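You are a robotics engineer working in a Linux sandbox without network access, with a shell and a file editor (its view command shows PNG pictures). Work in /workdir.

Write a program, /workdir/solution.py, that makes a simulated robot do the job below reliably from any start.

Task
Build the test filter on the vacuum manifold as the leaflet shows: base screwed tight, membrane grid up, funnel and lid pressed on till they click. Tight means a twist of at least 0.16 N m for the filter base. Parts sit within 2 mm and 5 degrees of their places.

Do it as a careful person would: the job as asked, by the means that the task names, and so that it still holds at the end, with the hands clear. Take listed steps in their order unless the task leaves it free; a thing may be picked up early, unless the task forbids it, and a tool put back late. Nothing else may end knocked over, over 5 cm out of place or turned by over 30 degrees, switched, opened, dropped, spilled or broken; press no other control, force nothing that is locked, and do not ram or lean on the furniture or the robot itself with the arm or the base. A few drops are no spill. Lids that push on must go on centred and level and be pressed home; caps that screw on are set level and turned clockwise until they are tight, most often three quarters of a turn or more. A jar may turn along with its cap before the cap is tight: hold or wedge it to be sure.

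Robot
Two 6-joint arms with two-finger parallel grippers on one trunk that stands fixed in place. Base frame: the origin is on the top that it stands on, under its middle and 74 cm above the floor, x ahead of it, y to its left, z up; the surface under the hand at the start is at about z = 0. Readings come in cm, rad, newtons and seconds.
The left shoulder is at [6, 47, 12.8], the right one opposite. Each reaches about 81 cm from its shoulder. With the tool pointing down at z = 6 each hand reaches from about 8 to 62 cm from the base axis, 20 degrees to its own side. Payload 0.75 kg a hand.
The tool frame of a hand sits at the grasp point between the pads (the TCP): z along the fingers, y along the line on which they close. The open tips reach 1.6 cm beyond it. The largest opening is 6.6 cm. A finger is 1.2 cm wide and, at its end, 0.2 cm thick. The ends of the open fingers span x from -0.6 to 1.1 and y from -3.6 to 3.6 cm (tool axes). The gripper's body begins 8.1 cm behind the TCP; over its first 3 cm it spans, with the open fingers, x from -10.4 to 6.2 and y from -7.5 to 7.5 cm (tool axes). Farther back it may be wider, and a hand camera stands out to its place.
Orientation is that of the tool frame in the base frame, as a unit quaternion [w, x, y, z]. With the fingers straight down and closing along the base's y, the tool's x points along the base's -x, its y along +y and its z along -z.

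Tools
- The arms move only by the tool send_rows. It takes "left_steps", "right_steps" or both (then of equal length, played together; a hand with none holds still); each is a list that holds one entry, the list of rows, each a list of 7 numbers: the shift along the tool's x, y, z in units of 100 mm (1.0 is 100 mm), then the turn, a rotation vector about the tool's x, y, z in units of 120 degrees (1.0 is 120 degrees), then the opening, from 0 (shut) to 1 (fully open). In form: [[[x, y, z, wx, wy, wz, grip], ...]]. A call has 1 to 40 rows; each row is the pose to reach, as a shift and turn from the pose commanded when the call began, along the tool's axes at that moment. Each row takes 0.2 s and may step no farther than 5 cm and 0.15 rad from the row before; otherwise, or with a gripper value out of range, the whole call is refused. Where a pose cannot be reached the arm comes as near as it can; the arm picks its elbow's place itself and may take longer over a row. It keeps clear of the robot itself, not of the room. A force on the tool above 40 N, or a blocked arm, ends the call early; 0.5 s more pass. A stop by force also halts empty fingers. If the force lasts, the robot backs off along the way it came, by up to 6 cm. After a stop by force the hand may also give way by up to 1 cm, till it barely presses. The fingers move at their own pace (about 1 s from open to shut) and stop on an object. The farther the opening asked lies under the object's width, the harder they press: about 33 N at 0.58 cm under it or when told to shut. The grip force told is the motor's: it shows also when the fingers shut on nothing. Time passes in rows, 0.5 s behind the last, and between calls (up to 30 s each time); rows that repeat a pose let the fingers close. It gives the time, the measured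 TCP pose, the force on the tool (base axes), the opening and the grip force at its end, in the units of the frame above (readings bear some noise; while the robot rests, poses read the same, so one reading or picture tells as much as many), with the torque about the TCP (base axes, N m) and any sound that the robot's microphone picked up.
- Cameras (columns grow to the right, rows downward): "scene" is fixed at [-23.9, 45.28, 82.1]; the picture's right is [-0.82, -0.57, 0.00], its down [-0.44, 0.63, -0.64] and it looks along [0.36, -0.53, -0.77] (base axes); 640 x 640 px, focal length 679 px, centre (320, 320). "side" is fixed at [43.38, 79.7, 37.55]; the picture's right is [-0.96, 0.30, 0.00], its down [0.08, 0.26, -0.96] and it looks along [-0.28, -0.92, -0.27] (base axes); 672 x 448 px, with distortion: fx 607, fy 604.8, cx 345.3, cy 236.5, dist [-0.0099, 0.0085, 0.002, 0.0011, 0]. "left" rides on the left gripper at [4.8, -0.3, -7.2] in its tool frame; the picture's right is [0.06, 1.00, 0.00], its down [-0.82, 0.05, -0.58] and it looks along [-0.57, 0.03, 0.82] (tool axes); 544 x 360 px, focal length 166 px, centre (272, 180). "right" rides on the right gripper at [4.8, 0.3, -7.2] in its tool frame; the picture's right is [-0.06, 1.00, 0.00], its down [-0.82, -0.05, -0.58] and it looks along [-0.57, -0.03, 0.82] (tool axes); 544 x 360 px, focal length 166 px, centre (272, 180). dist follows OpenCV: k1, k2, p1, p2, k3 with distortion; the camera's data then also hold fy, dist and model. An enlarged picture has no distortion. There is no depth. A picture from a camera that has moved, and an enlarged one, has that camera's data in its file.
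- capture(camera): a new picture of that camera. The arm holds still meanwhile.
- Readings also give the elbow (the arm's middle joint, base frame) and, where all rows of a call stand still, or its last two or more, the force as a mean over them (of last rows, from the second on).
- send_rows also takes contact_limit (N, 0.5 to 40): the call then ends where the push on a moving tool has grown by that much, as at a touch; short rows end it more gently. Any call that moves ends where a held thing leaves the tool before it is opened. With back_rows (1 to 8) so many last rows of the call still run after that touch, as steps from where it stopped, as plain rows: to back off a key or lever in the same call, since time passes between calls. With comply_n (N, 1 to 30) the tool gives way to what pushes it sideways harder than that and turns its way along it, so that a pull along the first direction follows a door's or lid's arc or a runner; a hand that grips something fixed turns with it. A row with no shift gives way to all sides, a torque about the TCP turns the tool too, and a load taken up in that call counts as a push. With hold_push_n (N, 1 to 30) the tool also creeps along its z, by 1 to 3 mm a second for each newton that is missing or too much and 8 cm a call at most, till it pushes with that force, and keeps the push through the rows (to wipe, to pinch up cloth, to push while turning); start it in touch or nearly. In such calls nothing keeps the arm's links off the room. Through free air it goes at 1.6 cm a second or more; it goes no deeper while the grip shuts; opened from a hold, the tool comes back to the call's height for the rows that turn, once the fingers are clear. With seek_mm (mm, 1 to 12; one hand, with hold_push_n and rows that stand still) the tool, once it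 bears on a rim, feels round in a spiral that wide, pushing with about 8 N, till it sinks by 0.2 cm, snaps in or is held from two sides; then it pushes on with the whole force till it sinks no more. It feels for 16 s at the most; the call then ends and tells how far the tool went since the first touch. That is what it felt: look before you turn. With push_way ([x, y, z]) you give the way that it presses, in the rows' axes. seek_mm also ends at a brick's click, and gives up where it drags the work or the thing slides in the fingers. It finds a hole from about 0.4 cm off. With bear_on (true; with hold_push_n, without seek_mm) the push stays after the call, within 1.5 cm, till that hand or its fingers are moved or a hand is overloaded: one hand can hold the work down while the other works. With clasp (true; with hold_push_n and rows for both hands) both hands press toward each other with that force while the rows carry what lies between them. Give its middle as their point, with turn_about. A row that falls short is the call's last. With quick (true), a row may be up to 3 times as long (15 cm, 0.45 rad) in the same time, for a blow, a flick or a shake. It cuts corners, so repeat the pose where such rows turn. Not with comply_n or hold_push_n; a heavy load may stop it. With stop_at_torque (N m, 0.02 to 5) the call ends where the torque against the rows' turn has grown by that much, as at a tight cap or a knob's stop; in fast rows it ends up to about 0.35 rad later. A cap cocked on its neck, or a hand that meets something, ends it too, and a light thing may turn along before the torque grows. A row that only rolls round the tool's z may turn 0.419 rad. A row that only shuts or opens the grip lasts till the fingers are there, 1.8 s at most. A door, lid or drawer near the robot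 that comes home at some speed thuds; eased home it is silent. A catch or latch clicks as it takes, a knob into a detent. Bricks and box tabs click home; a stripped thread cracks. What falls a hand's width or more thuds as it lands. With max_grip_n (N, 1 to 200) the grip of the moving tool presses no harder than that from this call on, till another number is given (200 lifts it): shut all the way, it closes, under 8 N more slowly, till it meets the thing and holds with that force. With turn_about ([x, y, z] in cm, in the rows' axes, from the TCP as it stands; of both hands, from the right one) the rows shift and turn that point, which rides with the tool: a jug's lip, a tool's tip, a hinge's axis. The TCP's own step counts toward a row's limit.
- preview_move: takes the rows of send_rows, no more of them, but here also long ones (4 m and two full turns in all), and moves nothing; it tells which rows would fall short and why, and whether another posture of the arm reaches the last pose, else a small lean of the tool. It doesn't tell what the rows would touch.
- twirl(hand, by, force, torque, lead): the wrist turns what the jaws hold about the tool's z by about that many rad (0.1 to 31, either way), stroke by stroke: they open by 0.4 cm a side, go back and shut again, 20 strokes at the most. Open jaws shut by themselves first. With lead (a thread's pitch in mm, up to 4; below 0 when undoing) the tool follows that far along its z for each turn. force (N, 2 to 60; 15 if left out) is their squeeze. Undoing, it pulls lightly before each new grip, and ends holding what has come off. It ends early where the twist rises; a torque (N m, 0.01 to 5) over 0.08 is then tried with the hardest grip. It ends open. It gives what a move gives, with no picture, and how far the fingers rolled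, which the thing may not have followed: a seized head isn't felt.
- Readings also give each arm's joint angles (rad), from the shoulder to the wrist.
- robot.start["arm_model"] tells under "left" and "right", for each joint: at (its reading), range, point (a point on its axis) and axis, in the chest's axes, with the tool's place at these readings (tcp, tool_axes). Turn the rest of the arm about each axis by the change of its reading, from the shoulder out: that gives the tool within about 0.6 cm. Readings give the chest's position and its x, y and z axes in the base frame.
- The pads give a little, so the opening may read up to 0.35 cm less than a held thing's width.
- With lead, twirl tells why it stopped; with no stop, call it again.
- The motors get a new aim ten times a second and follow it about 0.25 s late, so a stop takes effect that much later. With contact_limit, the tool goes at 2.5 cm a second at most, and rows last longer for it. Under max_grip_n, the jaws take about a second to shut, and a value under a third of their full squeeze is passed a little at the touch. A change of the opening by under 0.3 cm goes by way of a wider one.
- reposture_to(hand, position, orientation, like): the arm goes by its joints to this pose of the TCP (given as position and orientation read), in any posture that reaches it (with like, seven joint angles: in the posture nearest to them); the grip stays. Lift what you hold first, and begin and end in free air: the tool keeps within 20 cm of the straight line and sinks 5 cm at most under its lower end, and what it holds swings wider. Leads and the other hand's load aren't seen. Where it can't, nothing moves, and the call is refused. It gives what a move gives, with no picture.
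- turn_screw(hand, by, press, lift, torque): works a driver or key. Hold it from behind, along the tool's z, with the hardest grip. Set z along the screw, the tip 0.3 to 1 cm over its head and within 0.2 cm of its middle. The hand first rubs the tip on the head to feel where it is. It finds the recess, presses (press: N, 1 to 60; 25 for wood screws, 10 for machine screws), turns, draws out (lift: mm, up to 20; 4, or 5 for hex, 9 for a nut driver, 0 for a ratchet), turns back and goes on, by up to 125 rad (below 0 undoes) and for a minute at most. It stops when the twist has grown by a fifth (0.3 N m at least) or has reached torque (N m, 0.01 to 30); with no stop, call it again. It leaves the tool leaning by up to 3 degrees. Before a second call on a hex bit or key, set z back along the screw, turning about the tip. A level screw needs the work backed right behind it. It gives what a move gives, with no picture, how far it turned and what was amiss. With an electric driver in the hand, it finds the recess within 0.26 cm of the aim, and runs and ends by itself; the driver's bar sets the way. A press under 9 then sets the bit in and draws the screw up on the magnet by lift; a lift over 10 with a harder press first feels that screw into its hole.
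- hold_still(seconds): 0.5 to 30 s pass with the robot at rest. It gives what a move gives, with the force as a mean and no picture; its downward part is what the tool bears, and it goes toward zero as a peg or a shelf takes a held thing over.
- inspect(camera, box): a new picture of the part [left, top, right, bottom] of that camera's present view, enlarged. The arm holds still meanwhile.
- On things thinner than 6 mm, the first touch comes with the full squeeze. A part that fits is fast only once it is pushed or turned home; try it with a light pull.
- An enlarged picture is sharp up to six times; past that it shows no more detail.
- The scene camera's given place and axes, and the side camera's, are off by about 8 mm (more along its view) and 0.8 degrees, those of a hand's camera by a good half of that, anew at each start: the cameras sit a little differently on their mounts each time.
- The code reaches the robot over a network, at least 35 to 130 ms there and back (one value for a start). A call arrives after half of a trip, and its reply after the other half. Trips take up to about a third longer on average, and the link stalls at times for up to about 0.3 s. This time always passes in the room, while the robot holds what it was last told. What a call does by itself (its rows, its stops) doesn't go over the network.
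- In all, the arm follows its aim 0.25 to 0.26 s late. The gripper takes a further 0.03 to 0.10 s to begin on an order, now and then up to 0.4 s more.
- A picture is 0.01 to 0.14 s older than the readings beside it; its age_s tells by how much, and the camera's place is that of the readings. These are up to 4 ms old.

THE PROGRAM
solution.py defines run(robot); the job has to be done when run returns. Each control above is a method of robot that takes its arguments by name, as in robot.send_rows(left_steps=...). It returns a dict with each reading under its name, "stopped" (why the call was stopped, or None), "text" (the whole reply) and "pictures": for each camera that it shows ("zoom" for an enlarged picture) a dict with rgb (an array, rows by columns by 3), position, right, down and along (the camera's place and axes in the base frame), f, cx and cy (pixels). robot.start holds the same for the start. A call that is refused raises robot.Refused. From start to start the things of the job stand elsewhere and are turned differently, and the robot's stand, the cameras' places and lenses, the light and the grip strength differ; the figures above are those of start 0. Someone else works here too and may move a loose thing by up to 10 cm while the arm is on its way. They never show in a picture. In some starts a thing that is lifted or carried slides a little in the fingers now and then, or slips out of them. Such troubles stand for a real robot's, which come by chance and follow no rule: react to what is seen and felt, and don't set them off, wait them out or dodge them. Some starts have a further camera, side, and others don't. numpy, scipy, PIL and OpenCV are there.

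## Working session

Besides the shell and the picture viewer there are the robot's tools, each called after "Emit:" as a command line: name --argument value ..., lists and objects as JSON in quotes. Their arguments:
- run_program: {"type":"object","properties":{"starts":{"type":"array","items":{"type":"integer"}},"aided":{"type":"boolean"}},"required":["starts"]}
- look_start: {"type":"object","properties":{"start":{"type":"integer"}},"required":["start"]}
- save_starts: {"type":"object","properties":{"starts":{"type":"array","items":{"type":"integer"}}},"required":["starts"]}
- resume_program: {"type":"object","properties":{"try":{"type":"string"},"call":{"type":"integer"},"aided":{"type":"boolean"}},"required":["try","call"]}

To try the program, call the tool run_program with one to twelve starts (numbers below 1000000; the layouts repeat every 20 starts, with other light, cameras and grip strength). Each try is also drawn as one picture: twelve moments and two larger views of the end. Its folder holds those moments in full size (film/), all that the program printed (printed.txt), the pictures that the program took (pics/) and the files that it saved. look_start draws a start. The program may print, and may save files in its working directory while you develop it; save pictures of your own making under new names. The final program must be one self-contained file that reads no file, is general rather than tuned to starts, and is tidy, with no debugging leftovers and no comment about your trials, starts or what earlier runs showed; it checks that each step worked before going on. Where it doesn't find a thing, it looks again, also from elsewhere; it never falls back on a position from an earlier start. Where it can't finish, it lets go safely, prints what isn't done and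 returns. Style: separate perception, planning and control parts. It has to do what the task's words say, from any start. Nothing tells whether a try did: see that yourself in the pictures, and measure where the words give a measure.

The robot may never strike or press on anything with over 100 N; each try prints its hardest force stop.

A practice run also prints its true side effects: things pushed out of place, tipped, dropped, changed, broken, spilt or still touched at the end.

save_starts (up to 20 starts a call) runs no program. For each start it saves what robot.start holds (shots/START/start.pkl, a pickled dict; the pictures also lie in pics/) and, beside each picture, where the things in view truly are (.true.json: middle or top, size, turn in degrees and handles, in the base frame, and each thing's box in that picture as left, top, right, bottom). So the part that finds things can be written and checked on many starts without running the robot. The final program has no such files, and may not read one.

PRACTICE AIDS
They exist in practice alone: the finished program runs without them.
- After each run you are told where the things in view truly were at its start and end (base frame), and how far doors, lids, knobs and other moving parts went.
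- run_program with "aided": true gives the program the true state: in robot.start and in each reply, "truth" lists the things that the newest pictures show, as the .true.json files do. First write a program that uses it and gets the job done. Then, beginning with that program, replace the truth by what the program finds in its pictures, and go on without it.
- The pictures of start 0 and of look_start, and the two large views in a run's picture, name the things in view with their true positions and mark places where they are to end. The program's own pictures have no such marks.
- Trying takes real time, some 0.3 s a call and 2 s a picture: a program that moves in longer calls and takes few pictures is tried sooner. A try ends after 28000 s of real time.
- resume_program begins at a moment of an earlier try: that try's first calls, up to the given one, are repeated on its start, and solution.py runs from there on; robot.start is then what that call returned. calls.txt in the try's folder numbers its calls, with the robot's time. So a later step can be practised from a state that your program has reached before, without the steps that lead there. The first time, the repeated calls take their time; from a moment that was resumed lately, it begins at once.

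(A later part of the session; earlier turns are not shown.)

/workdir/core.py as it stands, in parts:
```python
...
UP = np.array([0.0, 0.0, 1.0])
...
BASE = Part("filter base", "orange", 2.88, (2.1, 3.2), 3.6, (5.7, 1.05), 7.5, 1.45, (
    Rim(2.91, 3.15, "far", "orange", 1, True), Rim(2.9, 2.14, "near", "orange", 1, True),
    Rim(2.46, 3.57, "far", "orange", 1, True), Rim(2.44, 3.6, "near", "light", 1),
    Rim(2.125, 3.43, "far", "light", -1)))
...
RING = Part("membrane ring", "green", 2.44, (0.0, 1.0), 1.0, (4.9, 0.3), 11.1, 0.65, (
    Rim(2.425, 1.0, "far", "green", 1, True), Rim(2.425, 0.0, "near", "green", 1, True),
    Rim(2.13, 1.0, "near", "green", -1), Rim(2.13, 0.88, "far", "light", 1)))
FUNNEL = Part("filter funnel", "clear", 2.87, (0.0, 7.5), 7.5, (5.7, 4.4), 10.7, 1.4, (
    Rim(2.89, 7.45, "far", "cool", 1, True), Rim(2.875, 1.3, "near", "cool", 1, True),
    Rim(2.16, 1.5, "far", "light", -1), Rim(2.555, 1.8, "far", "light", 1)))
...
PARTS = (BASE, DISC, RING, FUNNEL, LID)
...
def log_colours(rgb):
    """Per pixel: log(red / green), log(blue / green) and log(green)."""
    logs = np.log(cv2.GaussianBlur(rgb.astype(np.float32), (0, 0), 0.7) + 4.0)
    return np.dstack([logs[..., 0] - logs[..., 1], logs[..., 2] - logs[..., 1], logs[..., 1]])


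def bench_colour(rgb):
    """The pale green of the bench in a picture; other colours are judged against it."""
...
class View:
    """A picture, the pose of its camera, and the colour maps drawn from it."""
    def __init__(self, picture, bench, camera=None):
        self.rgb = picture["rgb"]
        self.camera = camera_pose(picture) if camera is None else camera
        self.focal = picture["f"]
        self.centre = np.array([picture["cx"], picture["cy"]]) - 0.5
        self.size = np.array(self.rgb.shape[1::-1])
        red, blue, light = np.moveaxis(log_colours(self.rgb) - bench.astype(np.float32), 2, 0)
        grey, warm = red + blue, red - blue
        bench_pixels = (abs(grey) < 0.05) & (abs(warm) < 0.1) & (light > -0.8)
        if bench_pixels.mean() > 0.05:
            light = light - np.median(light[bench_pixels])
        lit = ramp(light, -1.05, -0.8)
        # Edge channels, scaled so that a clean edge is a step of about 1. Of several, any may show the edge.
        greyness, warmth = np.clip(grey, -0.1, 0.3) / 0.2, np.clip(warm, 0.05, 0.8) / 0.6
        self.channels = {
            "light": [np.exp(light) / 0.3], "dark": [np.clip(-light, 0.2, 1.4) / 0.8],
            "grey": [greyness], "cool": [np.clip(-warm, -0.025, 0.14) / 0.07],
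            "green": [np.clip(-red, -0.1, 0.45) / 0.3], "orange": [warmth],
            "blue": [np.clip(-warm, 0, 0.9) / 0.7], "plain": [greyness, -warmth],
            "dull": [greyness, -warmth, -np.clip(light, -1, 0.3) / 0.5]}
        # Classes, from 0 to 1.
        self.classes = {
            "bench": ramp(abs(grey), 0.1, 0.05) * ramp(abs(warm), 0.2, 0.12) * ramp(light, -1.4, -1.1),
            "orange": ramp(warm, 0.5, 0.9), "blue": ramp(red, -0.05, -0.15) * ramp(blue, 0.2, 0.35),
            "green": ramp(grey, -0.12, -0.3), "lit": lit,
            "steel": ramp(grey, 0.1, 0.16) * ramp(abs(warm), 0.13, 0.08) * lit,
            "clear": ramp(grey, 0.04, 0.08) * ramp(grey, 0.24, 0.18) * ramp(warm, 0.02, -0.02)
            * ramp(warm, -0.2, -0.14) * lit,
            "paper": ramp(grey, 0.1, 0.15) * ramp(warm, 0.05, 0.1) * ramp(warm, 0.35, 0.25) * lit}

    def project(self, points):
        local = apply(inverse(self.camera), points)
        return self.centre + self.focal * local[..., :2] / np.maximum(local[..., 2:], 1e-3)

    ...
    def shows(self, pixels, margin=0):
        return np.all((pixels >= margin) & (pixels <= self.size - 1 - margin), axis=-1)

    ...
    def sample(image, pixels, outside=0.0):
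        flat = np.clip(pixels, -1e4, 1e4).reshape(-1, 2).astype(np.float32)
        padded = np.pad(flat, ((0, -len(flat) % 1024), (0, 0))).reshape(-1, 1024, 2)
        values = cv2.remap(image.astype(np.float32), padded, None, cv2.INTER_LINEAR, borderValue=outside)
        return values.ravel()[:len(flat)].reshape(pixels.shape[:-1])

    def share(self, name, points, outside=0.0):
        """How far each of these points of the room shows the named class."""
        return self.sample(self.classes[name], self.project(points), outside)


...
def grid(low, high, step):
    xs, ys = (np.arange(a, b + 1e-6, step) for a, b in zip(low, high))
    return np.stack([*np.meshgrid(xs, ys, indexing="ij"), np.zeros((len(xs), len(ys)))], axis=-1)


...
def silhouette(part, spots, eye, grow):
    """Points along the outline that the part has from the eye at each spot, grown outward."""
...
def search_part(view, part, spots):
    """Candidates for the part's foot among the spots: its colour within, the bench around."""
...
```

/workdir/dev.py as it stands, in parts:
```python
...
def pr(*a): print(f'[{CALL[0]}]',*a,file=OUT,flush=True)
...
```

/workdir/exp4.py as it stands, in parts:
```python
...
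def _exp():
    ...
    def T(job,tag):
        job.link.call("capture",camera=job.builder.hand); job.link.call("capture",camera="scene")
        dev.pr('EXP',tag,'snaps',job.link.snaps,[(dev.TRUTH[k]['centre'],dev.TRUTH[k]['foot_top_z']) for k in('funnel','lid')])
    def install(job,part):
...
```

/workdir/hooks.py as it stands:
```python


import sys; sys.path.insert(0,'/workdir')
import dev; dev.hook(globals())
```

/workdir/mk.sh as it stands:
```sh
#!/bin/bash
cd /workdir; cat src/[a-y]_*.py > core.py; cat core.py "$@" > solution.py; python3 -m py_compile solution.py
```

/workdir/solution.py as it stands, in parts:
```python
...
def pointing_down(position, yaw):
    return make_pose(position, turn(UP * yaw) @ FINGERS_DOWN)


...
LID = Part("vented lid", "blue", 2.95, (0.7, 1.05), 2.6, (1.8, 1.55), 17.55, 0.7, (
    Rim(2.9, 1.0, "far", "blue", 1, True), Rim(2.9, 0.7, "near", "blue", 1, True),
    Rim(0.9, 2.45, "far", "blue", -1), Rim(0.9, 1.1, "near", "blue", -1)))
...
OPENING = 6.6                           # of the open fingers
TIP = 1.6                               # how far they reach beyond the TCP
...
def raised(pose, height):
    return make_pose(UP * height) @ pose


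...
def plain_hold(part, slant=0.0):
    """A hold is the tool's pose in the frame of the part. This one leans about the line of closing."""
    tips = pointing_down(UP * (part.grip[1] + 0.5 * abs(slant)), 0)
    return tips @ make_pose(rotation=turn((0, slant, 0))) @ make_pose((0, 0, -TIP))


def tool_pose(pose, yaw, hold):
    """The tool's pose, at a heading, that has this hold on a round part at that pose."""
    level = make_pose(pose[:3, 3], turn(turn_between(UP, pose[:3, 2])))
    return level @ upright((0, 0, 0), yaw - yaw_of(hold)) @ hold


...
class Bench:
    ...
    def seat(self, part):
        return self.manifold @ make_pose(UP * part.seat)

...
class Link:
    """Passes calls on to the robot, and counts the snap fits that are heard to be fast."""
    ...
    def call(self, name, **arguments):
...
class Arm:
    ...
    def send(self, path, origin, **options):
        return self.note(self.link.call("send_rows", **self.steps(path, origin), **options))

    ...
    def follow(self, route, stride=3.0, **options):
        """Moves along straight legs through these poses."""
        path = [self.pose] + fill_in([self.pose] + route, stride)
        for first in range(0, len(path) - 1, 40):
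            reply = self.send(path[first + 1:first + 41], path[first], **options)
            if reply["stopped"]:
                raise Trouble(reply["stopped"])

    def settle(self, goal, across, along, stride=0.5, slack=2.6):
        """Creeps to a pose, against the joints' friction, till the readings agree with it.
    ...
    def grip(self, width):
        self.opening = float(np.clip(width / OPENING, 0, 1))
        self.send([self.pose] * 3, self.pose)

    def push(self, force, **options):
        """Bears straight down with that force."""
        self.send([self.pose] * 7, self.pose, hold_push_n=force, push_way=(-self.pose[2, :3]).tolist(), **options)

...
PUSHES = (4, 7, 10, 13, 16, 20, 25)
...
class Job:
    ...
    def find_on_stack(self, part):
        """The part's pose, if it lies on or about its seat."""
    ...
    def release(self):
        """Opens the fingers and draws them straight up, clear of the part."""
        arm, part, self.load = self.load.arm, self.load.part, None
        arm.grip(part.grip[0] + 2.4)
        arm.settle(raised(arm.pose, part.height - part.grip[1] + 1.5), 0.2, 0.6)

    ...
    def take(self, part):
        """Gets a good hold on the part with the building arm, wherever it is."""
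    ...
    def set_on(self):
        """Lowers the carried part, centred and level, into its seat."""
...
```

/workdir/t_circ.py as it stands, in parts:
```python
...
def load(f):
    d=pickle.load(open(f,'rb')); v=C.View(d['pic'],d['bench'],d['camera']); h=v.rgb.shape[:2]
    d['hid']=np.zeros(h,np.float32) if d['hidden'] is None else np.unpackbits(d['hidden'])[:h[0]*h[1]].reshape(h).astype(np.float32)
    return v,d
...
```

View /workdir/tmp/m.png

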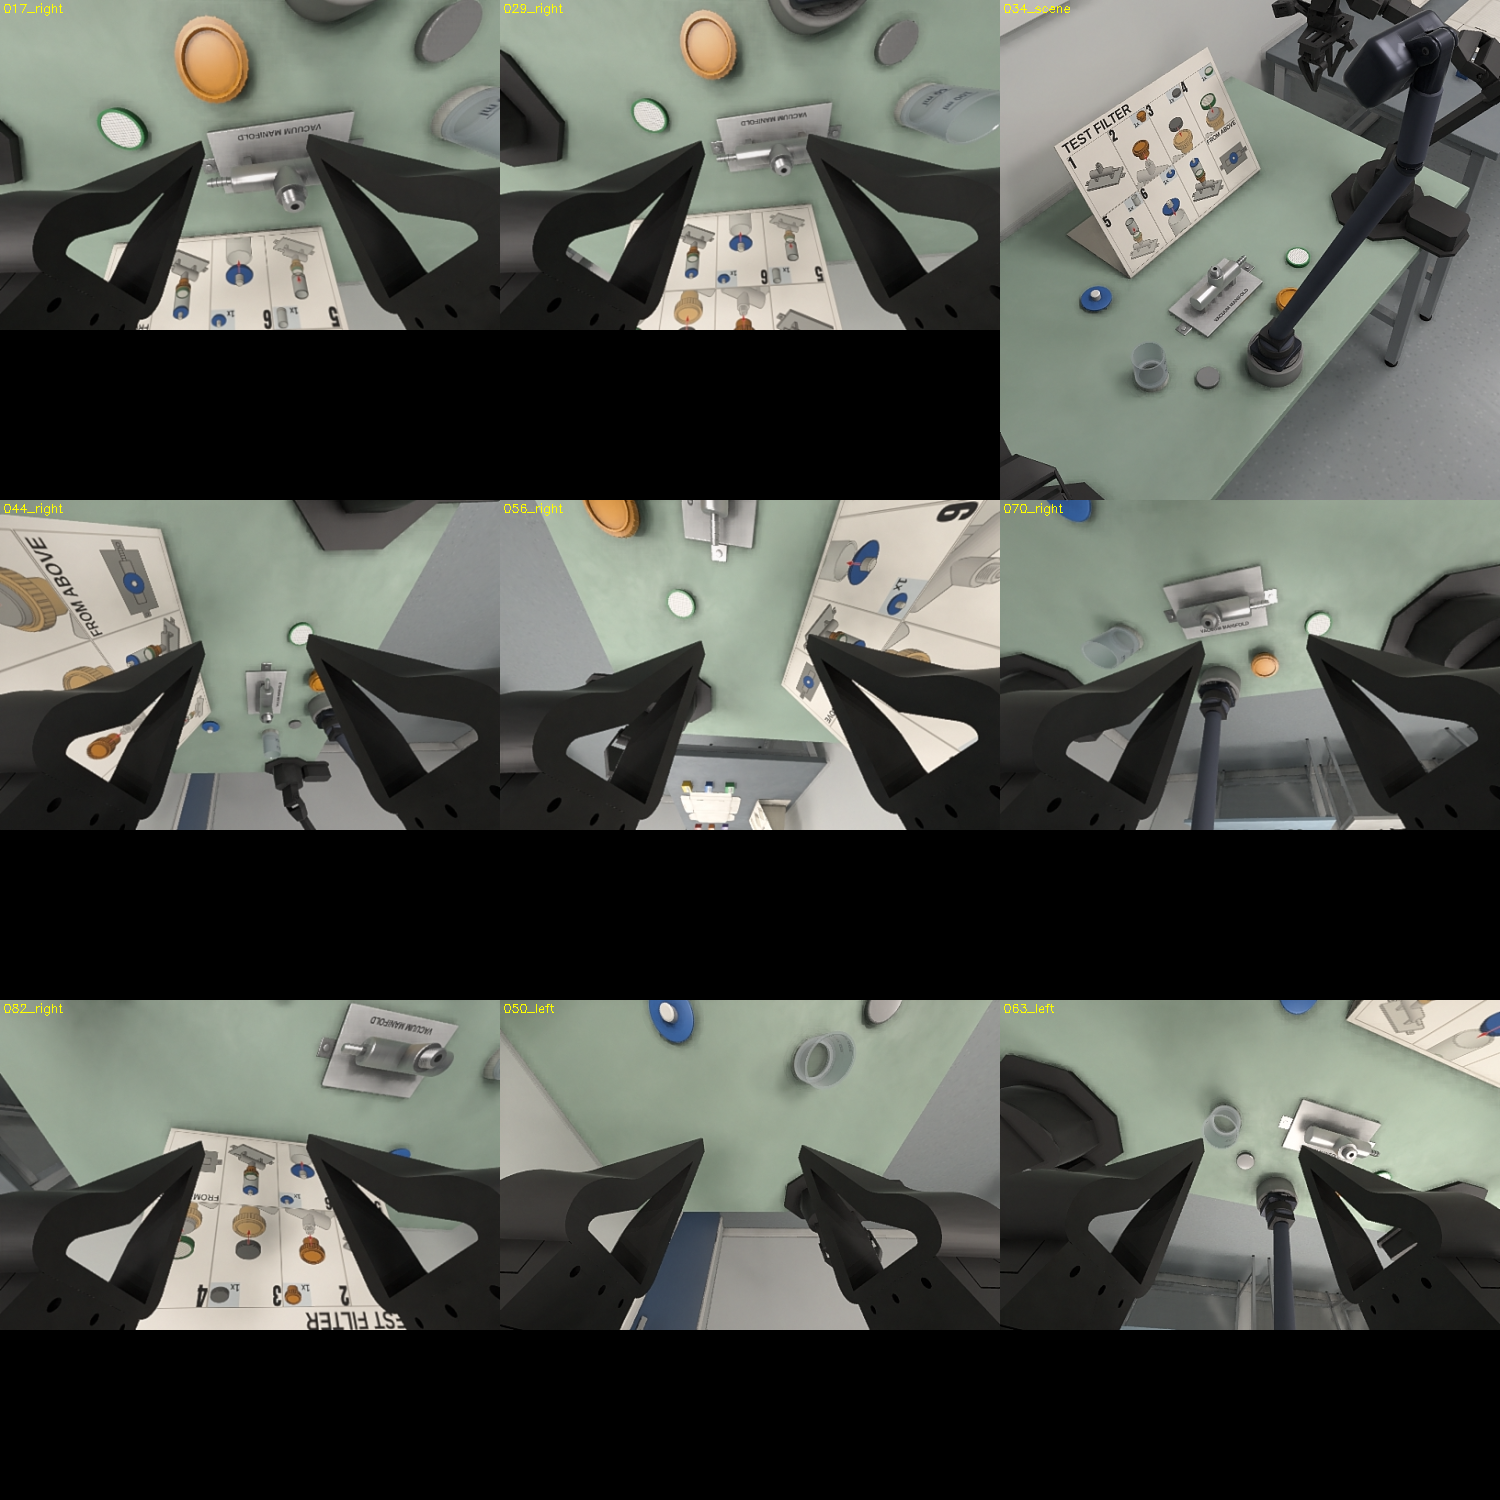

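```bash
cd /workdir && cat t_circ.py | head -30; cat > t_col.py <<'E'
import glob,pickle,numpy as np,sys
from core import *
np.set_printoptions(precision=2,suppress=True,linewidth=170)
P={p.name.split()[-1]:p for p in PARTS}
res={}
for f in sorted(glob.glob('runs/0[12][189]_*/f*_pick_up.pk')):
    k=pickle.load(open(f,'rb')); name=f.split('/')[-1].split('_')[1]
    if k['support']<0.6: continue
    part=P[name]; v=View(k['pic'],k['bench'],k['camera']); eye=v.camera[:3,3]; spot=k['pose'][:3,3]
    inset={RING:0.2,FUNNEL:0.5}.get(part,0.35)
    c=log_colours(v.rgb)-k['bench']; 
    out=[]
    for g in(-inset,-1.1):
        px=v.project(silhouette(part,spot,eye,g)); r,b,l=(v.sample(c[...,i],px) for i in range(3))
        out+=[np.median(r+b),np.median(r-b),np.median(l)]
    s=search_part(v,part,grid(spot[:2]-1.5,spot[:2]+1.5,.25)+UP*spot[2])
    res.setdefault(name,[]).append(out+[s[0][0] if s else 0,int(f.split('/')[1].split('start')[1])])
for n,r in res.items():
    r=np.array(r); print(n,len(r),'  edge grey warm light | core grey warm light | score')
    print(np.percentile(r[:,:7],[0,10,50,90,100],axis=0)); print('worst',r[np.argsort(r[:,6])[:3]])
E
python3 t_col.py
```

```text
import sys,pickle,cv2,numpy as np,core as C
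def load(f):
    d=pickle.load(open(f,'rb')); v=C.View(d['pic'],d['bench'],d['camera']); h=v.rgb.shape[:2]
    d['hid']=np.zeros(h,np.float32) if d['hidden'] is None else np.unpackbits(d['hidden'])[:h[0]*h[1]].reshape(h).astype(np.float32)
    return v,d
def show(v,pose,circles,out,k=3,stretch=True):
    g=v.rgb[:,:,::-1].astype(np.float32)
    if stretch:
        lo,hi=np.percentile(g[g.mean(2)>50],[1,99]); g=np.clip((g-lo)/(hi-lo)*235+10,0,255)
    img=cv2.resize(g.astype(np.uint8),None,fx=k,fy=k,interpolation=cv2.INTER_CUBIC)
    cols=[(0,0,255),(0,255,0),(255,0,0),(0,255,255),(255,0,255),(255,255,0),(0,128,255),(255,255,255)]
    for i,(r,z) in enumerate(circles):
        a=np.linspace(0,2*np.pi,40,endpoint=False)+i*.02
        for u in v.project(C.apply(pose,np.c_[r*np.cos(a),r*np.sin(a),z+0*a])):
            cv2.circle(img,tuple(int(x) for x in np.round(((u+.5)*k-.5)*16)),28,cols[i%8],-1,cv2.LINE_AA,4)
        cv2.putText(img,f'{r} {z}',(5,25+25*i),0,.8,cols[i%8],2)
    cv2.imwrite(out,img)
if __name__=='__main__':
    v,d=load(sys.argv[1]); show(v,d['pose'],eval(sys.argv[2]),'tmp/m.jpg')
def ov(v,P,rims,f,crop=150):
    img=cv2.resize(v.rgb[:,:,::-1],None,fx=2,fy=2,interpolation=cv2.INTER_CUBIC)
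    for c in C.rim_contours(rims,C.apply(C.inverse(P),v.camera[:3,3])):
        for u in v.project(C.apply(P,c.points)): cv2.circle(img,tuple(int(x) for x in np.round(((u+.5)*2-.5)*16)),24,(0,0,255),-1,cv2.LINE_AA,4)
    cv2.imwrite(f,img[:,crop:-crop])
base 47   edge grey warm light | core grey warm light | score
[[-0.44  0.95 -0.66 -0.49  0.93 -0.75  0.37]
 [-0.39  1.25 -0.59 -0.43  1.31 -0.67  0.75]
 [-0.35  1.37 -0.49 -0.38  1.44 -0.55  1.  ]
 [-0.26  1.44 -0.37 -0.28  1.5  -0.42  1.  ]
 [-0.04  1.53 -0.23 -0.04  1.6  -0.2   1.  ]]
worst [[-0.04  0.95 -0.23 -0.04  0.93 -0.2   0.37  4.  ]
 [-0.05  0.96 -0.24 -0.07  0.97 -0.21  0.41  4.  ]
 [-0.29  1.33 -0.53 -0.36  1.42 -0.46  0.65  6.  ]]
disc 53   edge grey warm light | core grey warm light | score
[[ 0.17  0.01 -0.83  0.17  0.01 -0.86  0.92]
 [ 0.18  0.02 -0.65  0.18  0.01 -0.68  0.99]
 [ 0.19  0.02 -0.52  0.19  0.02 -0.55  1.  ]
 [ 0.21  0.03 -0.42  0.21  0.03 -0.44  1.  ]
 [ 0.22  0.03 -0.35  0.22  0.04 -0.42  1.  ]]
worst [[ 0.17  0.02 -0.83  0.17  0.02 -0.86  0.92  7.  ]
 [ 0.17  0.02 -0.82  0.17  0.02 -0.86  0.93  7.  ]
 [ 0.18  0.03 -0.48  0.18  0.03 -0.62  0.97  0.  ]]
ring 29   edge grey warm light | core grey warm light | score
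[[-0.97 -0.21 -0.45  0.17  0.01 -0.11  0.93]
 [-0.96 -0.21 -0.43  0.17  0.02  0.01  0.94]
 [-0.89 -0.18 -0.34  0.18  0.04  0.11  0.97]
 [-0.79 -0.15 -0.2   0.19  0.05  0.25  1.  ]
 [-0.64 -0.09 -0.01  0.21  0.06  0.38  1.  ]]
worst [[-0.88 -0.16 -0.21  0.17  0.03  0.23  0.93  5.  ]
 [-0.97 -0.2  -0.39  0.18  0.05  0.04  0.94  2.  ]
 [-0.82 -0.15 -0.42  0.18  0.05 -0.11  0.94  2.  ]]
funnel 45   edge grey warm light | core grey warm light | score
[[ 0.11 -0.06 -0.47  0.02 -0.04 -0.63  0.33]
 [ 0.13 -0.05 -0.38  0.05 -0.04 -0.54  0.35]
 [ 0.14 -0.05 -0.25  0.07 -0.03 -0.41  0.53]
 [ 0.15 -0.04 -0.15  0.12 -0.01 -0.26  0.75]
 [ 0.16 -0.03 -0.07  0.14  0.01 -0.19  0.81]]
worst [[ 0.11 -0.05 -0.47  0.05 -0.03 -0.63  0.33  7.  ]
 [ 0.15 -0.05 -0.16  0.07 -0.04 -0.25  0.33  4.  ]
 [ 0.12 -0.03 -0.43  0.08 -0.02 -0.54  0.34  2.  ]]
lid 41   edge grey warm light | core grey warm light | score
[[ 0.15 -1.02 -0.81  0.16 -0.99 -0.83  0.55]
 [ 0.16 -0.99 -0.74  0.17 -0.97 -0.76  0.86]
 [ 0.19 -0.91 -0.61  0.21 -0.89 -0.62  0.99]
 [ 0.22 -0.87 -0.51  0.25 -0.8  -0.56  1.  ]
 [ 0.23 -0.81 -0.46  0.27 -0.74 -0.5   1.  ]]
worst [[ 0.17 -0.95 -0.68  0.19 -0.88 -0.83  0.55  9.  ]
 [ 0.23 -0.88 -0.64  0.26 -0.8  -0.64  0.8  10.  ]
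 [ 0.23 -0.89 -0.58  0.27 -0.8  -0.59  0.82 10.  ]]
```

```bash
cd /workdir && cat > t_pic.py <<'E'
import json,numpy as np,sys
from PIL import Image
from core import *
np.set_printoptions(precision=2,suppress=True,linewidth=170)
def pic(f):
    j=json.load(open(f[:-4]+'.json')); j['rgb']=np.array(Image.open(f).convert('RGB')); return j
if __name__=='__main__':
    d='runs/021_start6/pics/'; b=bench_colour(pic(d+'006_right.png')['rgb']); print(b)
    for n in('017','029','070'):
        p=pic(d+n+'_right.png'); v=View(p,b); print(n,bench_colour(p['rgb']),search_part(v,BASE,grid((-8,-48),(44,48),.4))[:2])
        c=log_colours(v.rgb)-b; px=v.project(silhouette(BASE,np.array([4.9,-11.7,0]),v.camera[:3,3],-1.1)); r,bl,l=(v.sample(c[...,i],px) for i in range(3)); print((r-bl)[::3])
E
python3 t_pic.py
```

```text
[-0.09 -0.11  5.12]
017 [-0.09 -0.11  5.08] [(np.float32(0.31951052), array([  7.2, -10. ,   0. ]))]
[0.01 0.01 0.64 0.51 0.37 0.01 0.01]
029 [-0.09 -0.11  5.08] [(np.float32(0.08776225), array([  5.6, -11.2,   0. ]))]
[0.92 0.54 0.66 0.61 0.46 0.65 0.33]
070 [-0.09 -0.11  5.07] [(np.float32(0.08136092), array([  5.6, -11.6,   0. ]))]
[0.42 0.4  0.45 0.56 0.7  0.74 0.69]
```

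```bash
cd /workdir && sed -i 's/"orange": ramp(warm, 0.5, 0.9)/"orange": ramp(warm, 0.25, 0.45)/' src/c_view.py && ./mk.sh && cat > t_search.py <<'E'
import glob,pickle,numpy as np,sys,os
from core import *
from t_pic import pic
P={p.name.split()[-1]:p for p in PARTS}
res={}
for d in sorted(sum([glob.glob('runs/'+a) for a in sys.argv[1:]],[])):
    pks=[pickle.load(open(f,'rb')) for f in sorted(glob.glob(d+'/f*.pk'))]; k=-1; benches={}
    for p in pks: benches.setdefault(p['hand'],p['bench'])
    for f in sorted(glob.glob(d+'/pics/*.png')):
        cam=f[:-4].split('_')[-1]
        if cam=='zoom': k+=1; continue
        if cam not in('left','right') or k<2 or k+1>=len(pks): continue
        p=pic(f); v=View(p,benches[cam]); eye=v.camera[:3,3]
        for n,part in P.items():
            a,b=pks[k]['truth'].get(n),pks[k+1]['truth'].get(n)
            if not a or a['centre']!=b['centre'] or a['foot_top_z'][0]>.1 or a['tilt']>3: continue
            spot=np.r_[a['centre'][:2],0]
            if np.linalg.norm(spot-eye)>40: continue
            sil=silhouette(part,spot,eye,.3); px=v.project(sil)
            if not v.shows(px,3).all() or v.share('lit',sil).mean()<.85: continue
            s=search_part(v,part,grid(spot[:2]-4,spot[:2]+4,.3))
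            res.setdefault(n,[]).append((s[0][0] if s else 0,np.linalg.norm(spot-eye),f))
for n,r in res.items():
    r.sort(); print(n,len(r),np.percentile([x[0] for x in r],[0,5,10,25,50,90]).round(2))
    print('   ',[(round(float(a),2),int(b),c[5:].replace('/pics','').replace('start','')) for a,b,c in r[:5]])
pickle.dump(res,open('tmp/search.pk','wb'))
E
time python3 t_search.py '019*' '021*'
```

```text
base 32 [0.65 0.7  0.83 0.87 0.99 1.  ]
    [(0.65, 18, '019_6/017_right.png'), (0.7, 19, '019_7/018_left.png'), (0.71, 19, '021_7/018_left.png'), (0.83, 35, '021_6/477_right.png'), (0.84, 22, '019_14/034_right.png')]
disc 43 [0.32 0.35 0.4  0.57 0.68 1.  ]
    [(0.32, 26, '019_2/017_left.png'), (0.32, 26, '021_2/017_left.png'), (0.35, 21, '019_3/226_left.png'), (0.38, 24, '019_12/019_left.png'), (0.38, 24, '021_12/019_left.png')]
lid 72 [0.09 0.25 0.34 0.58 0.72 0.93]
    [(0.09, 36, '021_7/205_right.png'), (0.1, 36, '019_7/180_right.png'), (0.23, 25, '021_8/356_right.png'), (0.24, 25, '019_8/386_right.png'), (0.25, 35, '019_8/157_right.png')]
ring 67 [0.04 0.21 0.22 0.25 0.44 0.95]
    [(0.04, 38, '019_5/230_left.png'), (0.04, 38, '021_5/219_left.png'), (0.18, 21, '019_4/081_left.png'), (0.21, 34, '021_6/280_right.png'), (0.21, 33, '021_6/526_right.png')]
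funnel 55 [0.29 0.34 0.36 0.45 0.59 0.67]
    [(0.29, 36, '021_6/451_left.png'), (0.3, 36, '021_6/500_left.png'), (0.33, 36, '021_6/402_left.png'), (0.34, 36, '021_6/095_left.png'), (0.34, 36, '021_6/037_left.png')]
real	0m7.692s
user	0m5.603s
sys	0m1.155s
```

```bash
cd /workdir
cat > exp5.py <<'E'
import sys; sys.path.insert(0,"/workdir")
def _exp():
    import dev
    inst=Job.install; call=Link.call; S=[]
    def spy(s,name,**k):
        r=call(s,name,**k); S.extend(re.findall("snap|click|pop|thud"," ".join(re.findall("heard:.*",r["text"])))); return r
    Link.call=spy
    def T(job,tag):
        job.link.call("capture",camera=job.builder.hand); job.link.call("capture",camera="scene")
        z=[dev.TRUTH[k]['foot_top_z'][0] for k in('funnel','lid')]; s=list(S); S.clear()
        dev.pr('EXP',tag,s,z); return s,z
    def fix(job):
        arm=job.builder; arm.grip(OPENING)
        goal=tool_pose(job.bench.seat(FUNNEL),0,plain_hold(FUNNEL))
        arm.settle(raised(goal,0.3),0.08,0.2); arm.grip(0); arm.push(7)
        arm.grip(OPENING); arm.settle(raised(arm.pose,6.5),0.2,0.6); T(job,'fix')
    def press(job,v,top=13):
        arm=job.builder; pose=job.find_on_stack(LID)
        h=1.05 if v=='flat' else LID.height
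        arm.grip(4.0 if v=='flat' else 0)
        over_=tool_pose(pose,0,pointing_down((0.1,0,h+TIP+0.35),0))
        arm.settle(over_,0.08,0.15)
        if v=='tap':
            for d in(0.8,1.3,1.8,2.3,2.8,3.3):
                if S: break
                p=arm.pose; arm.send([raised(p,-d),raised(p,-d),raised(p,0.5),p],p); dev.pr('tap',d); arm.settle(over_,0.08,0.2)
        else:
            for f in PUSHES:
                if f<=top and not(S and v!='again'): arm.push(f)
        arm.settle(raised(arm.pose,3 if v=='flat' else 1.5),0.3,0.5); arm.grip(OPENING)
        return T(job,'press '+v)
    def install(job,part):
        if part is BASE and not hasattr(job,'V'): job.V=int(abs(dev.TRUTH['lid']['yaw']))%2
        if part is not LID: return inst(job,part)
        arm=job.builder
        job.take(part); job.set_on(); job.release(); S.clear()
        for cycle in range(4):
            s,z=press(job,('tap','flat')[(job.V+cycle)%2],25)
            if 'pop' in s: fix(job)
            if cycle==0:
                for _ in range(2):
                    s,z=press(job,'again',20)
                    if 'pop' in s: fix(job)
            pose=job.find_on_stack(LID); goal=tool_pose(pose,0,plain_hold(LID))
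            for g in ((1,3,6,12) if cycle==0 else ())+(200,):
                arm.grip(4); arm.settle(goal,0.08,0.15); arm.opening=0; arm.send([arm.pose]*8,arm.pose,max_grip_n=g)
                z0=arm.pose
                try:
                    for i in range(6):
                        if arm.pose[2,3]<z0[2,3]+1.2 and not S: arm.follow([raised(arm.pose,0.6)])
                except Trouble: pass
                s,z=T(job,f'pull {g} rose {arm.pose[2,3]-z0[2,3]:.1f} w {arm.width}')
                if s or z[1]>17.75: break
                arm.grip(4); arm.settle(raised(goal,1.5),0.2,0.3)
            if z[1]>17.9: arm.settle(raised(z0,0.2),0.08,0.15,0.2,0.9)
            arm.opening=1; arm.send([arm.pose]*3,arm.pose,max_grip_n=200); arm.settle(raised(arm.pose,3),0.2,0.6)
            s2,z2=T(job,'back')
            if z[1]-z[0]<6.9:
                press(job,'again',7); fix(job); return
    Job.install=install
_exp()
E
./mk.sh exp5.py hooks.py && cd /tmp/sm && python3 -c "import runpy; d=runpy.run_path('/workdir/solution.py'); print('ok', 'run' in d)"
```

```text
ok True
```

Emit:
run_program --starts '[21,33,35,36,37,38,39,26,24,31,22,20]' --aided true

```text
start 21: the program ran to its end; ended at 412 s after 382 calls; force stops 0; side effects: none; picture: runs/022_start21/film.png
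truly, at the start (base frame, cm): support disc middle [32.0, 16.6, 0.5], turned -159.0 degrees; membrane ring middle [6.0, -33.7, 0.5], turned -25.0 degrees; filter base middle [1.5, -14.9, 1.8], turned -6.0 degrees; filter funnel middle [19.5, 15.7, 3.8], turned 66.0 degrees; vented lid middle [0.2, 23.3, 1.3], turned -119.0 degrees; leaflet middle [43.5, -14.8, 13.3], turned -103.0 degrees
truly, at the end (base frame, cm): support disc middle [32.0, 16.6, 0.5], turned -159.0 degrees; membrane ring middle [6.0, -33.7, 0.5], turned -25.0 degrees; filter base middle [18.0, -5.0, 9.3], turned -72.0 degrees; filter funnel middle [19.5, 15.7, 3.8], turned 66.0 degrees; vented lid middle [0.2, 23.3, 1.3], turned -119.0 degrees; leaflet middle [43.5, -14.8, 13.3], turned -103.0 degrees
support disc: it is not seen clearly
support disc: it is not seen clearly
support disc: it is not seen clearly
support disc: it has been moved
support disc: it has been moved
support disc: it has been moved
support disc: it is not seen clearly
support disc: it has been moved
support disc: it is not seen clearly
support disc: it has been moved
support disc: it is not seen clearly
support disc: it is not seen clearly
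Stopped: the support disc could not be fitted.
Not done: support disc, membrane ring, filter funnel, vented lid.

start 33: the program ran to its end; ended at 548 s after 559 calls; force stops 0; side effects: none; picture: runs/022_start33/film.png
truly, at the start (base frame, cm): support disc middle [7.8, 7.1, 0.5], turned 143.0 degrees; membrane ring middle [28.8, 4.2, 0.5], turned -121.0 degrees; filter base middle [14.0, -9.1, 1.8], turned -40.0 degrees; filter funnel middle [26.6, 22.9, 3.8], turned -30.0 degrees; vented lid middle [19.3, 41.7, 1.3], turned -4.0 degrees
truly, at the end (base frame, cm): support disc middle [7.8, 7.1, 0.5], turned 143.0 degrees; membrane ring middle [28.8, 4.2, 0.5], turned -121.0 degrees; filter base middle [18.0, 5.0, 9.3], turned 71.0 degrees; filter funnel middle [26.6, 22.9, 3.8], turned -30.0 degrees; vented lid middle [19.3, 41.7, 1.3], turned -4.0 degrees
support disc: the fingers have missed it
support disc: the fingers have missed it
support disc: the fingers have missed it
support disc: the fingers have missed it
support disc: the fingers have missed it
support disc: the fingers have missed it
support disc: the fingers have missed it
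support disc: the fingers have missed it
support disc: the fingers have missed it
support disc: the fingers have missed it
support disc: the fingers have missed it
support disc: the fingers have missed it
Stopped: the support disc could not be fitted.
Not done: support disc, membrane ring, filter funnel, vented lid.

start 35: the program ran to its end; ended at 800 s after 802 calls; force stops 0; side effects: none; picture: runs/022_start35/film.png
truly, at the start (base frame, cm): support disc middle [19.9, 12.5, 0.5], turned 85.0 degrees; membrane ring middle [9.0, -8.5, 0.5], turned -27.0 degrees; filter base middle [17.2, -22.2, 1.8], turned 120.0 degrees; filter funnel middle [0.4, 29.7, 3.8], turned -39.0 degrees; vented lid middle [8.9, 12.8, 1.3], turned -94.0 degrees; leaflet middle [43.3, 7.0, 13.3], turned -79.0 degrees
truly, at the end (base frame, cm): support disc middle [18.0, -4.9, 11.2], turned 66.0 degrees; membrane ring middle [18.0, -5.0, 11.6], turned -16.0 degrees; filter base middle [18.0, -5.0, 9.3], turned 52.0 degrees; filter funnel middle [18.0, -5.0, 14.6], turned -61.0 degrees; vented lid middle [18.0, -5.0, 19.0], turned -125.0 degrees
support disc: it has been moved
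filter funnel: it has been moved
The filter is built.

start 36: the program ran to its end; ended at 662 s after 631 calls; force stops 0; side effects: none; picture: runs/022_start36/film.png
truly, at the start (base frame, cm): support disc middle [28.0, 10.9, 0.5], turned 34.0 degrees; membrane ring middle [18.6, -24.2, 0.5], turned 106.0 degrees; filter base middle [26.9, -33.6, 1.8], turned 145.0 degrees; filter funnel middle [7.0, -11.0, 3.8], turned -91.0 degrees; vented lid middle [11.2, 9.9, 1.3], turned 48.0 degrees; leaflet middle [43.9, -14.9, 13.3], turned -87.0 degrees
truly, at the end (base frame, cm): support disc middle [18.0, -5.0, 11.2], turned 7.0 degrees; membrane ring middle [18.0, -5.0, 11.6], turned 39.0 degrees; filter base middle [18.0, -5.0, 9.3], turned -25.0 degrees; filter funnel middle [18.0, -5.0, 14.5], turned -166.0 degrees; vented lid middle [11.2, 9.9, 1.3], turned 48.0 degrees; leaflet middle [43.9, -14.9, 13.3], turned -87.0 degrees
filter base: it is not seen clearly
support disc: it has been moved
vented lid: it has been moved
vented lid: it has been moved
vented lid: it has been moved
vented lid: it has been moved
vented lid: it has been moved
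vented lid: it has been moved
vented lid: it has been moved
vented lid: it has been moved
vented lid: it has been moved
vented lid: it has been moved
vented lid: it has been moved
vented lid: it has been moved
Stopped: the vented lid could not be fitted.
Not done: vented lid.

start 37: the program ran to its end; ended at 664 s after 723 calls; force stops 0; side effects: none; picture: runs/022_start37/film.png
truly, at the start (base frame, cm): support disc middle [26.0, 5.1, 0.5], turned -139.0 degrees; membrane ring middle [24.0, 13.5, 0.5], turned -40.0 degrees; filter base middle [4.7, 12.4, 1.8], turned 89.0 degrees; filter funnel middle [20.2, -19.2, 3.8], turned -136.0 degrees; vented lid middle [20.2, -8.8, 1.3], turned 90.0 degrees
truly, at the end (base frame, cm): support disc middle [12.0, 5.0, 11.2], turned -104.0 degrees; membrane ring middle [12.0, 5.0, 11.6], turned 29.0 degrees; filter base middle [12.0, 5.0, 9.3], turned 116.0 degrees; filter funnel middle [12.0, 5.0, 14.5], turned -84.0 degrees; vented lid middle [12.0, 5.0, 18.8], turned 152.0 degrees
The filter is built.

start 38: the program ran to its end; ended at 824 s after 852 calls; force stops 0; side effects: none; picture: runs/022_start38/film.png
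truly, at the start (base frame, cm): support disc middle [9.2, -0.7, 0.5], turned 115.0 degrees; membrane ring middle [14.5, -35.0, 0.5], turned -112.0 degrees; filter base middle [2.3, -14.4, 1.8], turned -175.0 degrees; filter funnel middle [13.9, 19.0, 3.8], turned -79.0 degrees; vented lid middle [35.8, 28.6, 1.3], turned -179.0 degrees; leaflet middle [36.4, -1.8, 13.3], turned -99.0 degrees
truly, at the end (base frame, cm): support disc middle [18.0, -5.0, 11.2], turned -91.0 degrees; membrane ring middle [18.0, -5.1, 11.6], turned -167.0 degrees; filter base middle [18.0, -5.0, 9.3], turned 119.0 degrees; filter funnel middle [18.0, -5.0, 14.5], turned -172.0 degrees; vented lid middle [18.0, -5.0, 18.8], turned 76.0 degrees
The filter is built.

start 39: the program ran to its end; ended at 1045 s after 1063 calls; force stops 0; side effects: none; picture: runs/022_start39/film.png
truly, at the start (base frame, cm): support disc middle [5.0, -14.6, 0.5], turned 107.0 degrees; membrane ring middle [24.3, 10.7, 0.5], turned -101.0 degrees; filter base middle [15.3, 12.8, 1.8], turned -94.0 degrees; filter funnel middle [23.4, -4.0, 3.8], turned 62.0 degrees; vented lid middle [30.6, -34.7, 1.3], turned 159.0 degrees
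truly, at the end (base frame, cm): support disc middle [12.0, -5.0, 11.2], turned 85.0 degrees; membrane ring middle [12.0, -5.0, 11.6], turned -175.0 degrees; filter base middle [12.0, -5.0, 9.3], turned -63.0 degrees; filter funnel middle [12.0, -5.0, 14.6], turned 8.0 degrees; vented lid middle [12.0, -5.0, 19.1], turned 128.0 degrees
support disc: it has strayed from its seat
support disc: it does not sit right
The filter is built.

start 26: the program ran to its end; ended at 872 s after 928 calls; force stops 0; side effects: none; picture: runs/022_start26/film.png
truly, at the start (base frame, cm): support disc middle [7.4, 10.0, 0.5], turned -177.0 degrees; membrane ring middle [11.3, -23.1, 0.5], turned -93.0 degrees; filter base middle [10.8, -7.4, 1.8], turned 85.0 degrees; filter funnel middle [15.4, 16.0, 3.8], turned -48.0 degrees; vented lid middle [35.7, 10.1, 1.3], turned 85.0 degrees; leaflet middle [43.6, -18.9, 13.3], turned -91.0 degrees
truly, at the end (base frame, cm): support disc middle [18.0, -5.0, 11.2], turned 93.0 degrees; membrane ring middle [18.0, -5.0, 11.6], turned 164.0 degrees; filter base middle [18.0, -5.0, 9.3], turned 101.0 degrees; filter funnel middle [18.0, -5.0, 14.5], turned -97.0 degrees; vented lid middle [18.0, -5.0, 18.8], turned 16.0 degrees; leaflet middle [44.4, -18.9, 13.3], turned -92.0 degrees
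support disc: it is not to be had where it was seen
support disc: it is not to be had where it was seen
support disc: it is not to be had where it was seen
support disc: it is not to be had where it was seen
support disc: it is not to be had where it was seen
support disc: it is not to be had where it was seen
support disc: it is not to be had where it was seen
support disc: it is not to be had where it was seen
support disc: it is not to be had where it was seen
The filter is built.

start 24: the program ran to its end; ended at 759 s after 803 calls; force stops 0; side effects: none; picture: runs/022_start24/film.png
truly, at the start (base frame, cm): support disc middle [24.1, 39.6, 0.5], turned -73.0 degrees; membrane ring middle [5.7, -9.3, 0.5], turned 128.0 degrees; filter base middle [20.1, -17.1, 1.8], turned -146.0 degrees; filter funnel middle [9.1, 12.6, 3.8], turned 50.0 degrees; vented lid middle [16.2, 28.8, 1.3], turned 50.0 degrees; leaflet middle [41.8, -1.8, 13.3], turned -88.0 degrees
truly, at the end (base frame, cm): support disc middle [18.0, 5.0, 11.2], turned -55.0 degrees; membrane ring middle [18.0, 5.0, 11.6], turned -142.0 degrees; filter base middle [18.0, 5.0, 9.3], turned 44.0 degrees; filter funnel middle [18.0, 5.0, 14.5], turned 134.0 degrees; vented lid middle [18.0, 5.0, 18.8], turned 109.0 degrees
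The filter is built.

start 31: the program ran to its end; ended at 831 s after 931 calls; force stops 1, the hardest at 45 N; side effects: none; picture: runs/022_start31/film.png
truly, at the start (base frame, cm): support disc middle [2.9, 24.9, 0.5], turned -144.0 degrees; membrane ring middle [15.5, -18.4, 0.5], turned -47.0 degrees; filter base middle [33.1, -4.1, 1.8], turned 162.0 degrees; filter funnel middle [3.4, 12.0, 3.8], turned 160.0 degrees; vented lid middle [17.8, 36.9, 1.3], turned 104.0 degrees; leaflet middle [50.1, 8.3, 13.3], turned -88.0 degrees
truly, at the end (base frame, cm): support disc middle [18.0, 5.0, 11.2], turned -40.0 degrees; membrane ring middle [18.0, 5.0, 11.6], turned 12.0 degrees; filter base middle [18.0, 5.0, 9.3], turned -100.0 degrees; filter funnel middle [18.0, 5.0, 14.6], turned -130.0 degrees; vented lid middle [18.0, 5.0, 19.0], turned 161.0 degrees
filter base: it has been moved
support disc: it is not to be had where it was seen
The filter is built.

start 22: the program ran to its end; ended at 908 s after 950 calls; force stops 0; side effects: none; picture: runs/022_start22/film.png
truly, at the start (base frame, cm): support disc middle [20.0, 6.1, 0.5], turned 104.0 degrees; membrane ring middle [8.5, 22.5, 0.5], turned 56.0 degrees; filter base middle [17.5, 21.3, 1.8], turned 28.0 degrees; filter funnel middle [7.7, -12.4, 3.8], turned -51.0 degrees; vented lid middle [22.4, -9.0, 1.3], turned 22.0 degrees
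truly, at the end (base frame, cm): support disc middle [12.0, 5.0, 11.2], turned -84.0 degrees; membrane ring middle [12.0, 5.0, 11.6], turned 100.0 degrees; filter base middle [12.0, 5.0, 9.3], turned 22.0 degrees; filter funnel middle [12.0, 5.0, 14.5], turned 4.0 degrees; vented lid middle [12.0, 5.0, 18.8], turned 97.0 degrees
filter base: it has been moved
filter funnel: it is not seen clearly
filter funnel: it has been moved
filter funnel: it is not seen clearly
filter funnel: it has been moved
filter funnel: it is not seen clearly
filter funnel: it is not to be had where it was seen
filter funnel: it has been moved
The filter is built.

start 20: the program ran to its end; ended at 687 s after 705 calls; force stops 0; side effects: none; picture: runs/022_start20/film.png
truly, at the start (base frame, cm): support disc middle [31.2, 22.0, 0.5], turned 89.0 degrees; membrane ring middle [16.1, -36.8, 0.5], turned -167.0 degrees; filter base middle [28.6, -19.3, 1.8], turned 140.0 degrees; filter funnel middle [28.5, 1.0, 3.8], turned 145.0 degrees; vented lid middle [10.1, 32.0, 1.3], turned 159.0 degrees; leaflet middle [51.2, -4.2, 13.3], turned -89.0 degrees
truly, at the end (base frame, cm): support disc middle [18.0, -5.0, 11.2], turned -58.0 degrees; membrane ring middle [18.0, -5.0, 11.6], turned 146.0 degrees; filter base middle [18.0, -5.0, 9.3], turned 94.0 degrees; filter funnel middle [18.0, -5.0, 14.5], turned 79.0 degrees; vented lid middle [18.0, -5.0, 18.8], turned 110.0 degrees
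The filter is built.
```

```bash
cd /workdir; for s in 35 37 38 39 26 24 31 22 20; do echo "--- $s"; grep -aE "EXP|tap |STOP" runs/022_start$s/log.txt | awk '/tap /&&!/EXP/{t=$3;next} /EXP/{ $1="";$2=""; if($0~/press tap/)$0=$0" d="t; printf "%s |",$0} END{print ""}' | tr -d "'" ; done
```

```text
--- 35
  press tap [snap] [10.7, 17.5] d=0.8 |  press again [pop] [10.7, 17.5] |  fix [snap, pop] [10.9, 17.7] |  press again [] [10.7, 17.5] |  pull 1 rose 1.5 w 1.75 [] [12.4, 19.2] |  back [] [10.9, 17.7] |  press again [] [10.9, 17.7] |  fix [] [10.9, 17.7] |
--- 37
  press tap [snap, pop] [10.7, 17.5] d=0.8 |  fix [snap] [10.7, 17.5] |  press again [pop] [10.7, 17.5] |  fix [snap] [10.7, 17.5] |  press again [pop] [10.7, 17.5] |  fix [snap] [10.7, 17.5] |  pull 1 rose 0.2 w 1.78 [pop] [10.8, 17.6] |  back [] [10.9, 17.7] |  press again [] [10.7, 17.5] |  fix [snap] [10.7, 17.5] |
--- 38
  press flat [snap, pop] [10.7, 17.5] |  fix [snap] [10.7, 17.5] |  press again [pop] [10.7, 17.5] |  fix [snap] [10.7, 17.5] |  press again [pop] [10.7, 17.5] |  fix [snap] [10.7, 17.5] |  pull 1 rose 0.0 w 1.74 [pop] [10.7, 17.5] |  back [] [10.7, 17.5] |  press again [] [10.7, 17.5] |  fix [snap] [10.7, 17.5] |
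--- 39
  press flat [snap] [10.7, 17.5] |  press again [pop] [10.7, 17.5] |  fix [snap] [10.7, 17.5] |  press again [pop] [10.7, 17.5] |  fix [snap, pop, pop] [10.7, 17.7] |  pull 1 rose 1.6 w 1.76 [] [10.7, 19.3] |  back [] [10.7, 17.7] |  press tap [snap, snap] [10.7, 17.7] d=0.8 |  pull 200 rose 0.0 w 1.64 [pop] [10.7, 17.6] |  back [] [10.9, 17.8] |  press flat [] [10.7, 17.7] |  pull 200 rose 1.3 w 1.62 [] [12.1, 19.0] |  back [] [10.9, 17.8] |  press tap [] [10.7, 17.7] d=3.3 |  pull 200 rose 1.7 w 1.64 [] [12.6, 19.5] |  back [] [10.9, 17.8] |
--- 26
  press flat [snap] [10.7, 17.5] |  press again [pop] [10.7, 17.5] |  fix [snap] [10.7, 17.5] |  press again [pop] [10.7, 17.5] |  fix [snap] [10.7, 17.5] |  pull 1 rose 0.0 w 1.73 [pop] [10.7, 17.5] |  back [] [10.7, 17.5] |  press again [] [10.7, 17.5] |  fix [snap] [10.7, 17.5] |
--- 24
  press tap [snap] [10.7, 17.5] d=0.8 |  press again [pop] [10.7, 17.5] |  fix [snap] [10.7, 17.5] |  press again [pop] [10.7, 17.5] |  fix [snap] [10.7, 17.5] |  pull 1 rose 0.0 w 1.75 [pop] [10.7, 17.5] |  back [] [10.7, 17.5] |  press again [] [10.9, 17.7] |  fix [snap] [10.7, 17.5] |
--- 31
  press tap [snap] [10.7, 17.7] d=0.8 |  press again [pop] [10.7, 17.7] |  fix [snap] [10.7, 17.7] |  press again [pop] [10.7, 17.7] |  fix [snap, pop] [10.7, 17.7] |  pull 1 rose 1.4 w 1.73 [] [10.7, 19.1] |  back [] [10.7, 17.7] |  press flat [snap, pop] [10.9, 17.7] |  fix [] [10.9, 17.7] |  pull 200 rose 1.4 w 1.64 [] [12.2, 19.1] |  back [] [10.9, 17.7] |  press tap [] [10.7, 17.5] d=3.3 |  pull 200 rose 1.6 w 1.65 [] [12.4, 19.2] |  back [] [10.9, 17.7] |  press again [] [10.7, 17.5] |  fix [] [10.9, 17.7] |
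--- 22
  press tap [snap, pop] [10.7, 17.5] d=0.8 |  fix [snap] [10.7, 17.5] |  press again [pop] [10.7, 17.5] |  fix [snap] [10.7, 17.5] |  press again [pop] [10.7, 17.5] |  fix [snap] [10.7, 17.5] |  pull 1 rose 0.0 w 1.76 [pop] [10.7, 17.5] |  back [] [10.7, 17.5] |  press again [] [10.7, 17.5] |  fix [snap] [10.7, 17.5] |
--- 20
  press flat [snap] [10.7, 17.5] |  press again [pop] [10.7, 17.5] |  fix [snap] [10.7, 17.5] |  press again [] [10.7, 17.5] |  pull 1 rose 0.0 w 1.74 [pop] [10.7, 17.5] |  back [] [10.7, 17.5] |  press again [] [10.7, 17.5] |  fix [snap] [10.7, 17.5] |
```

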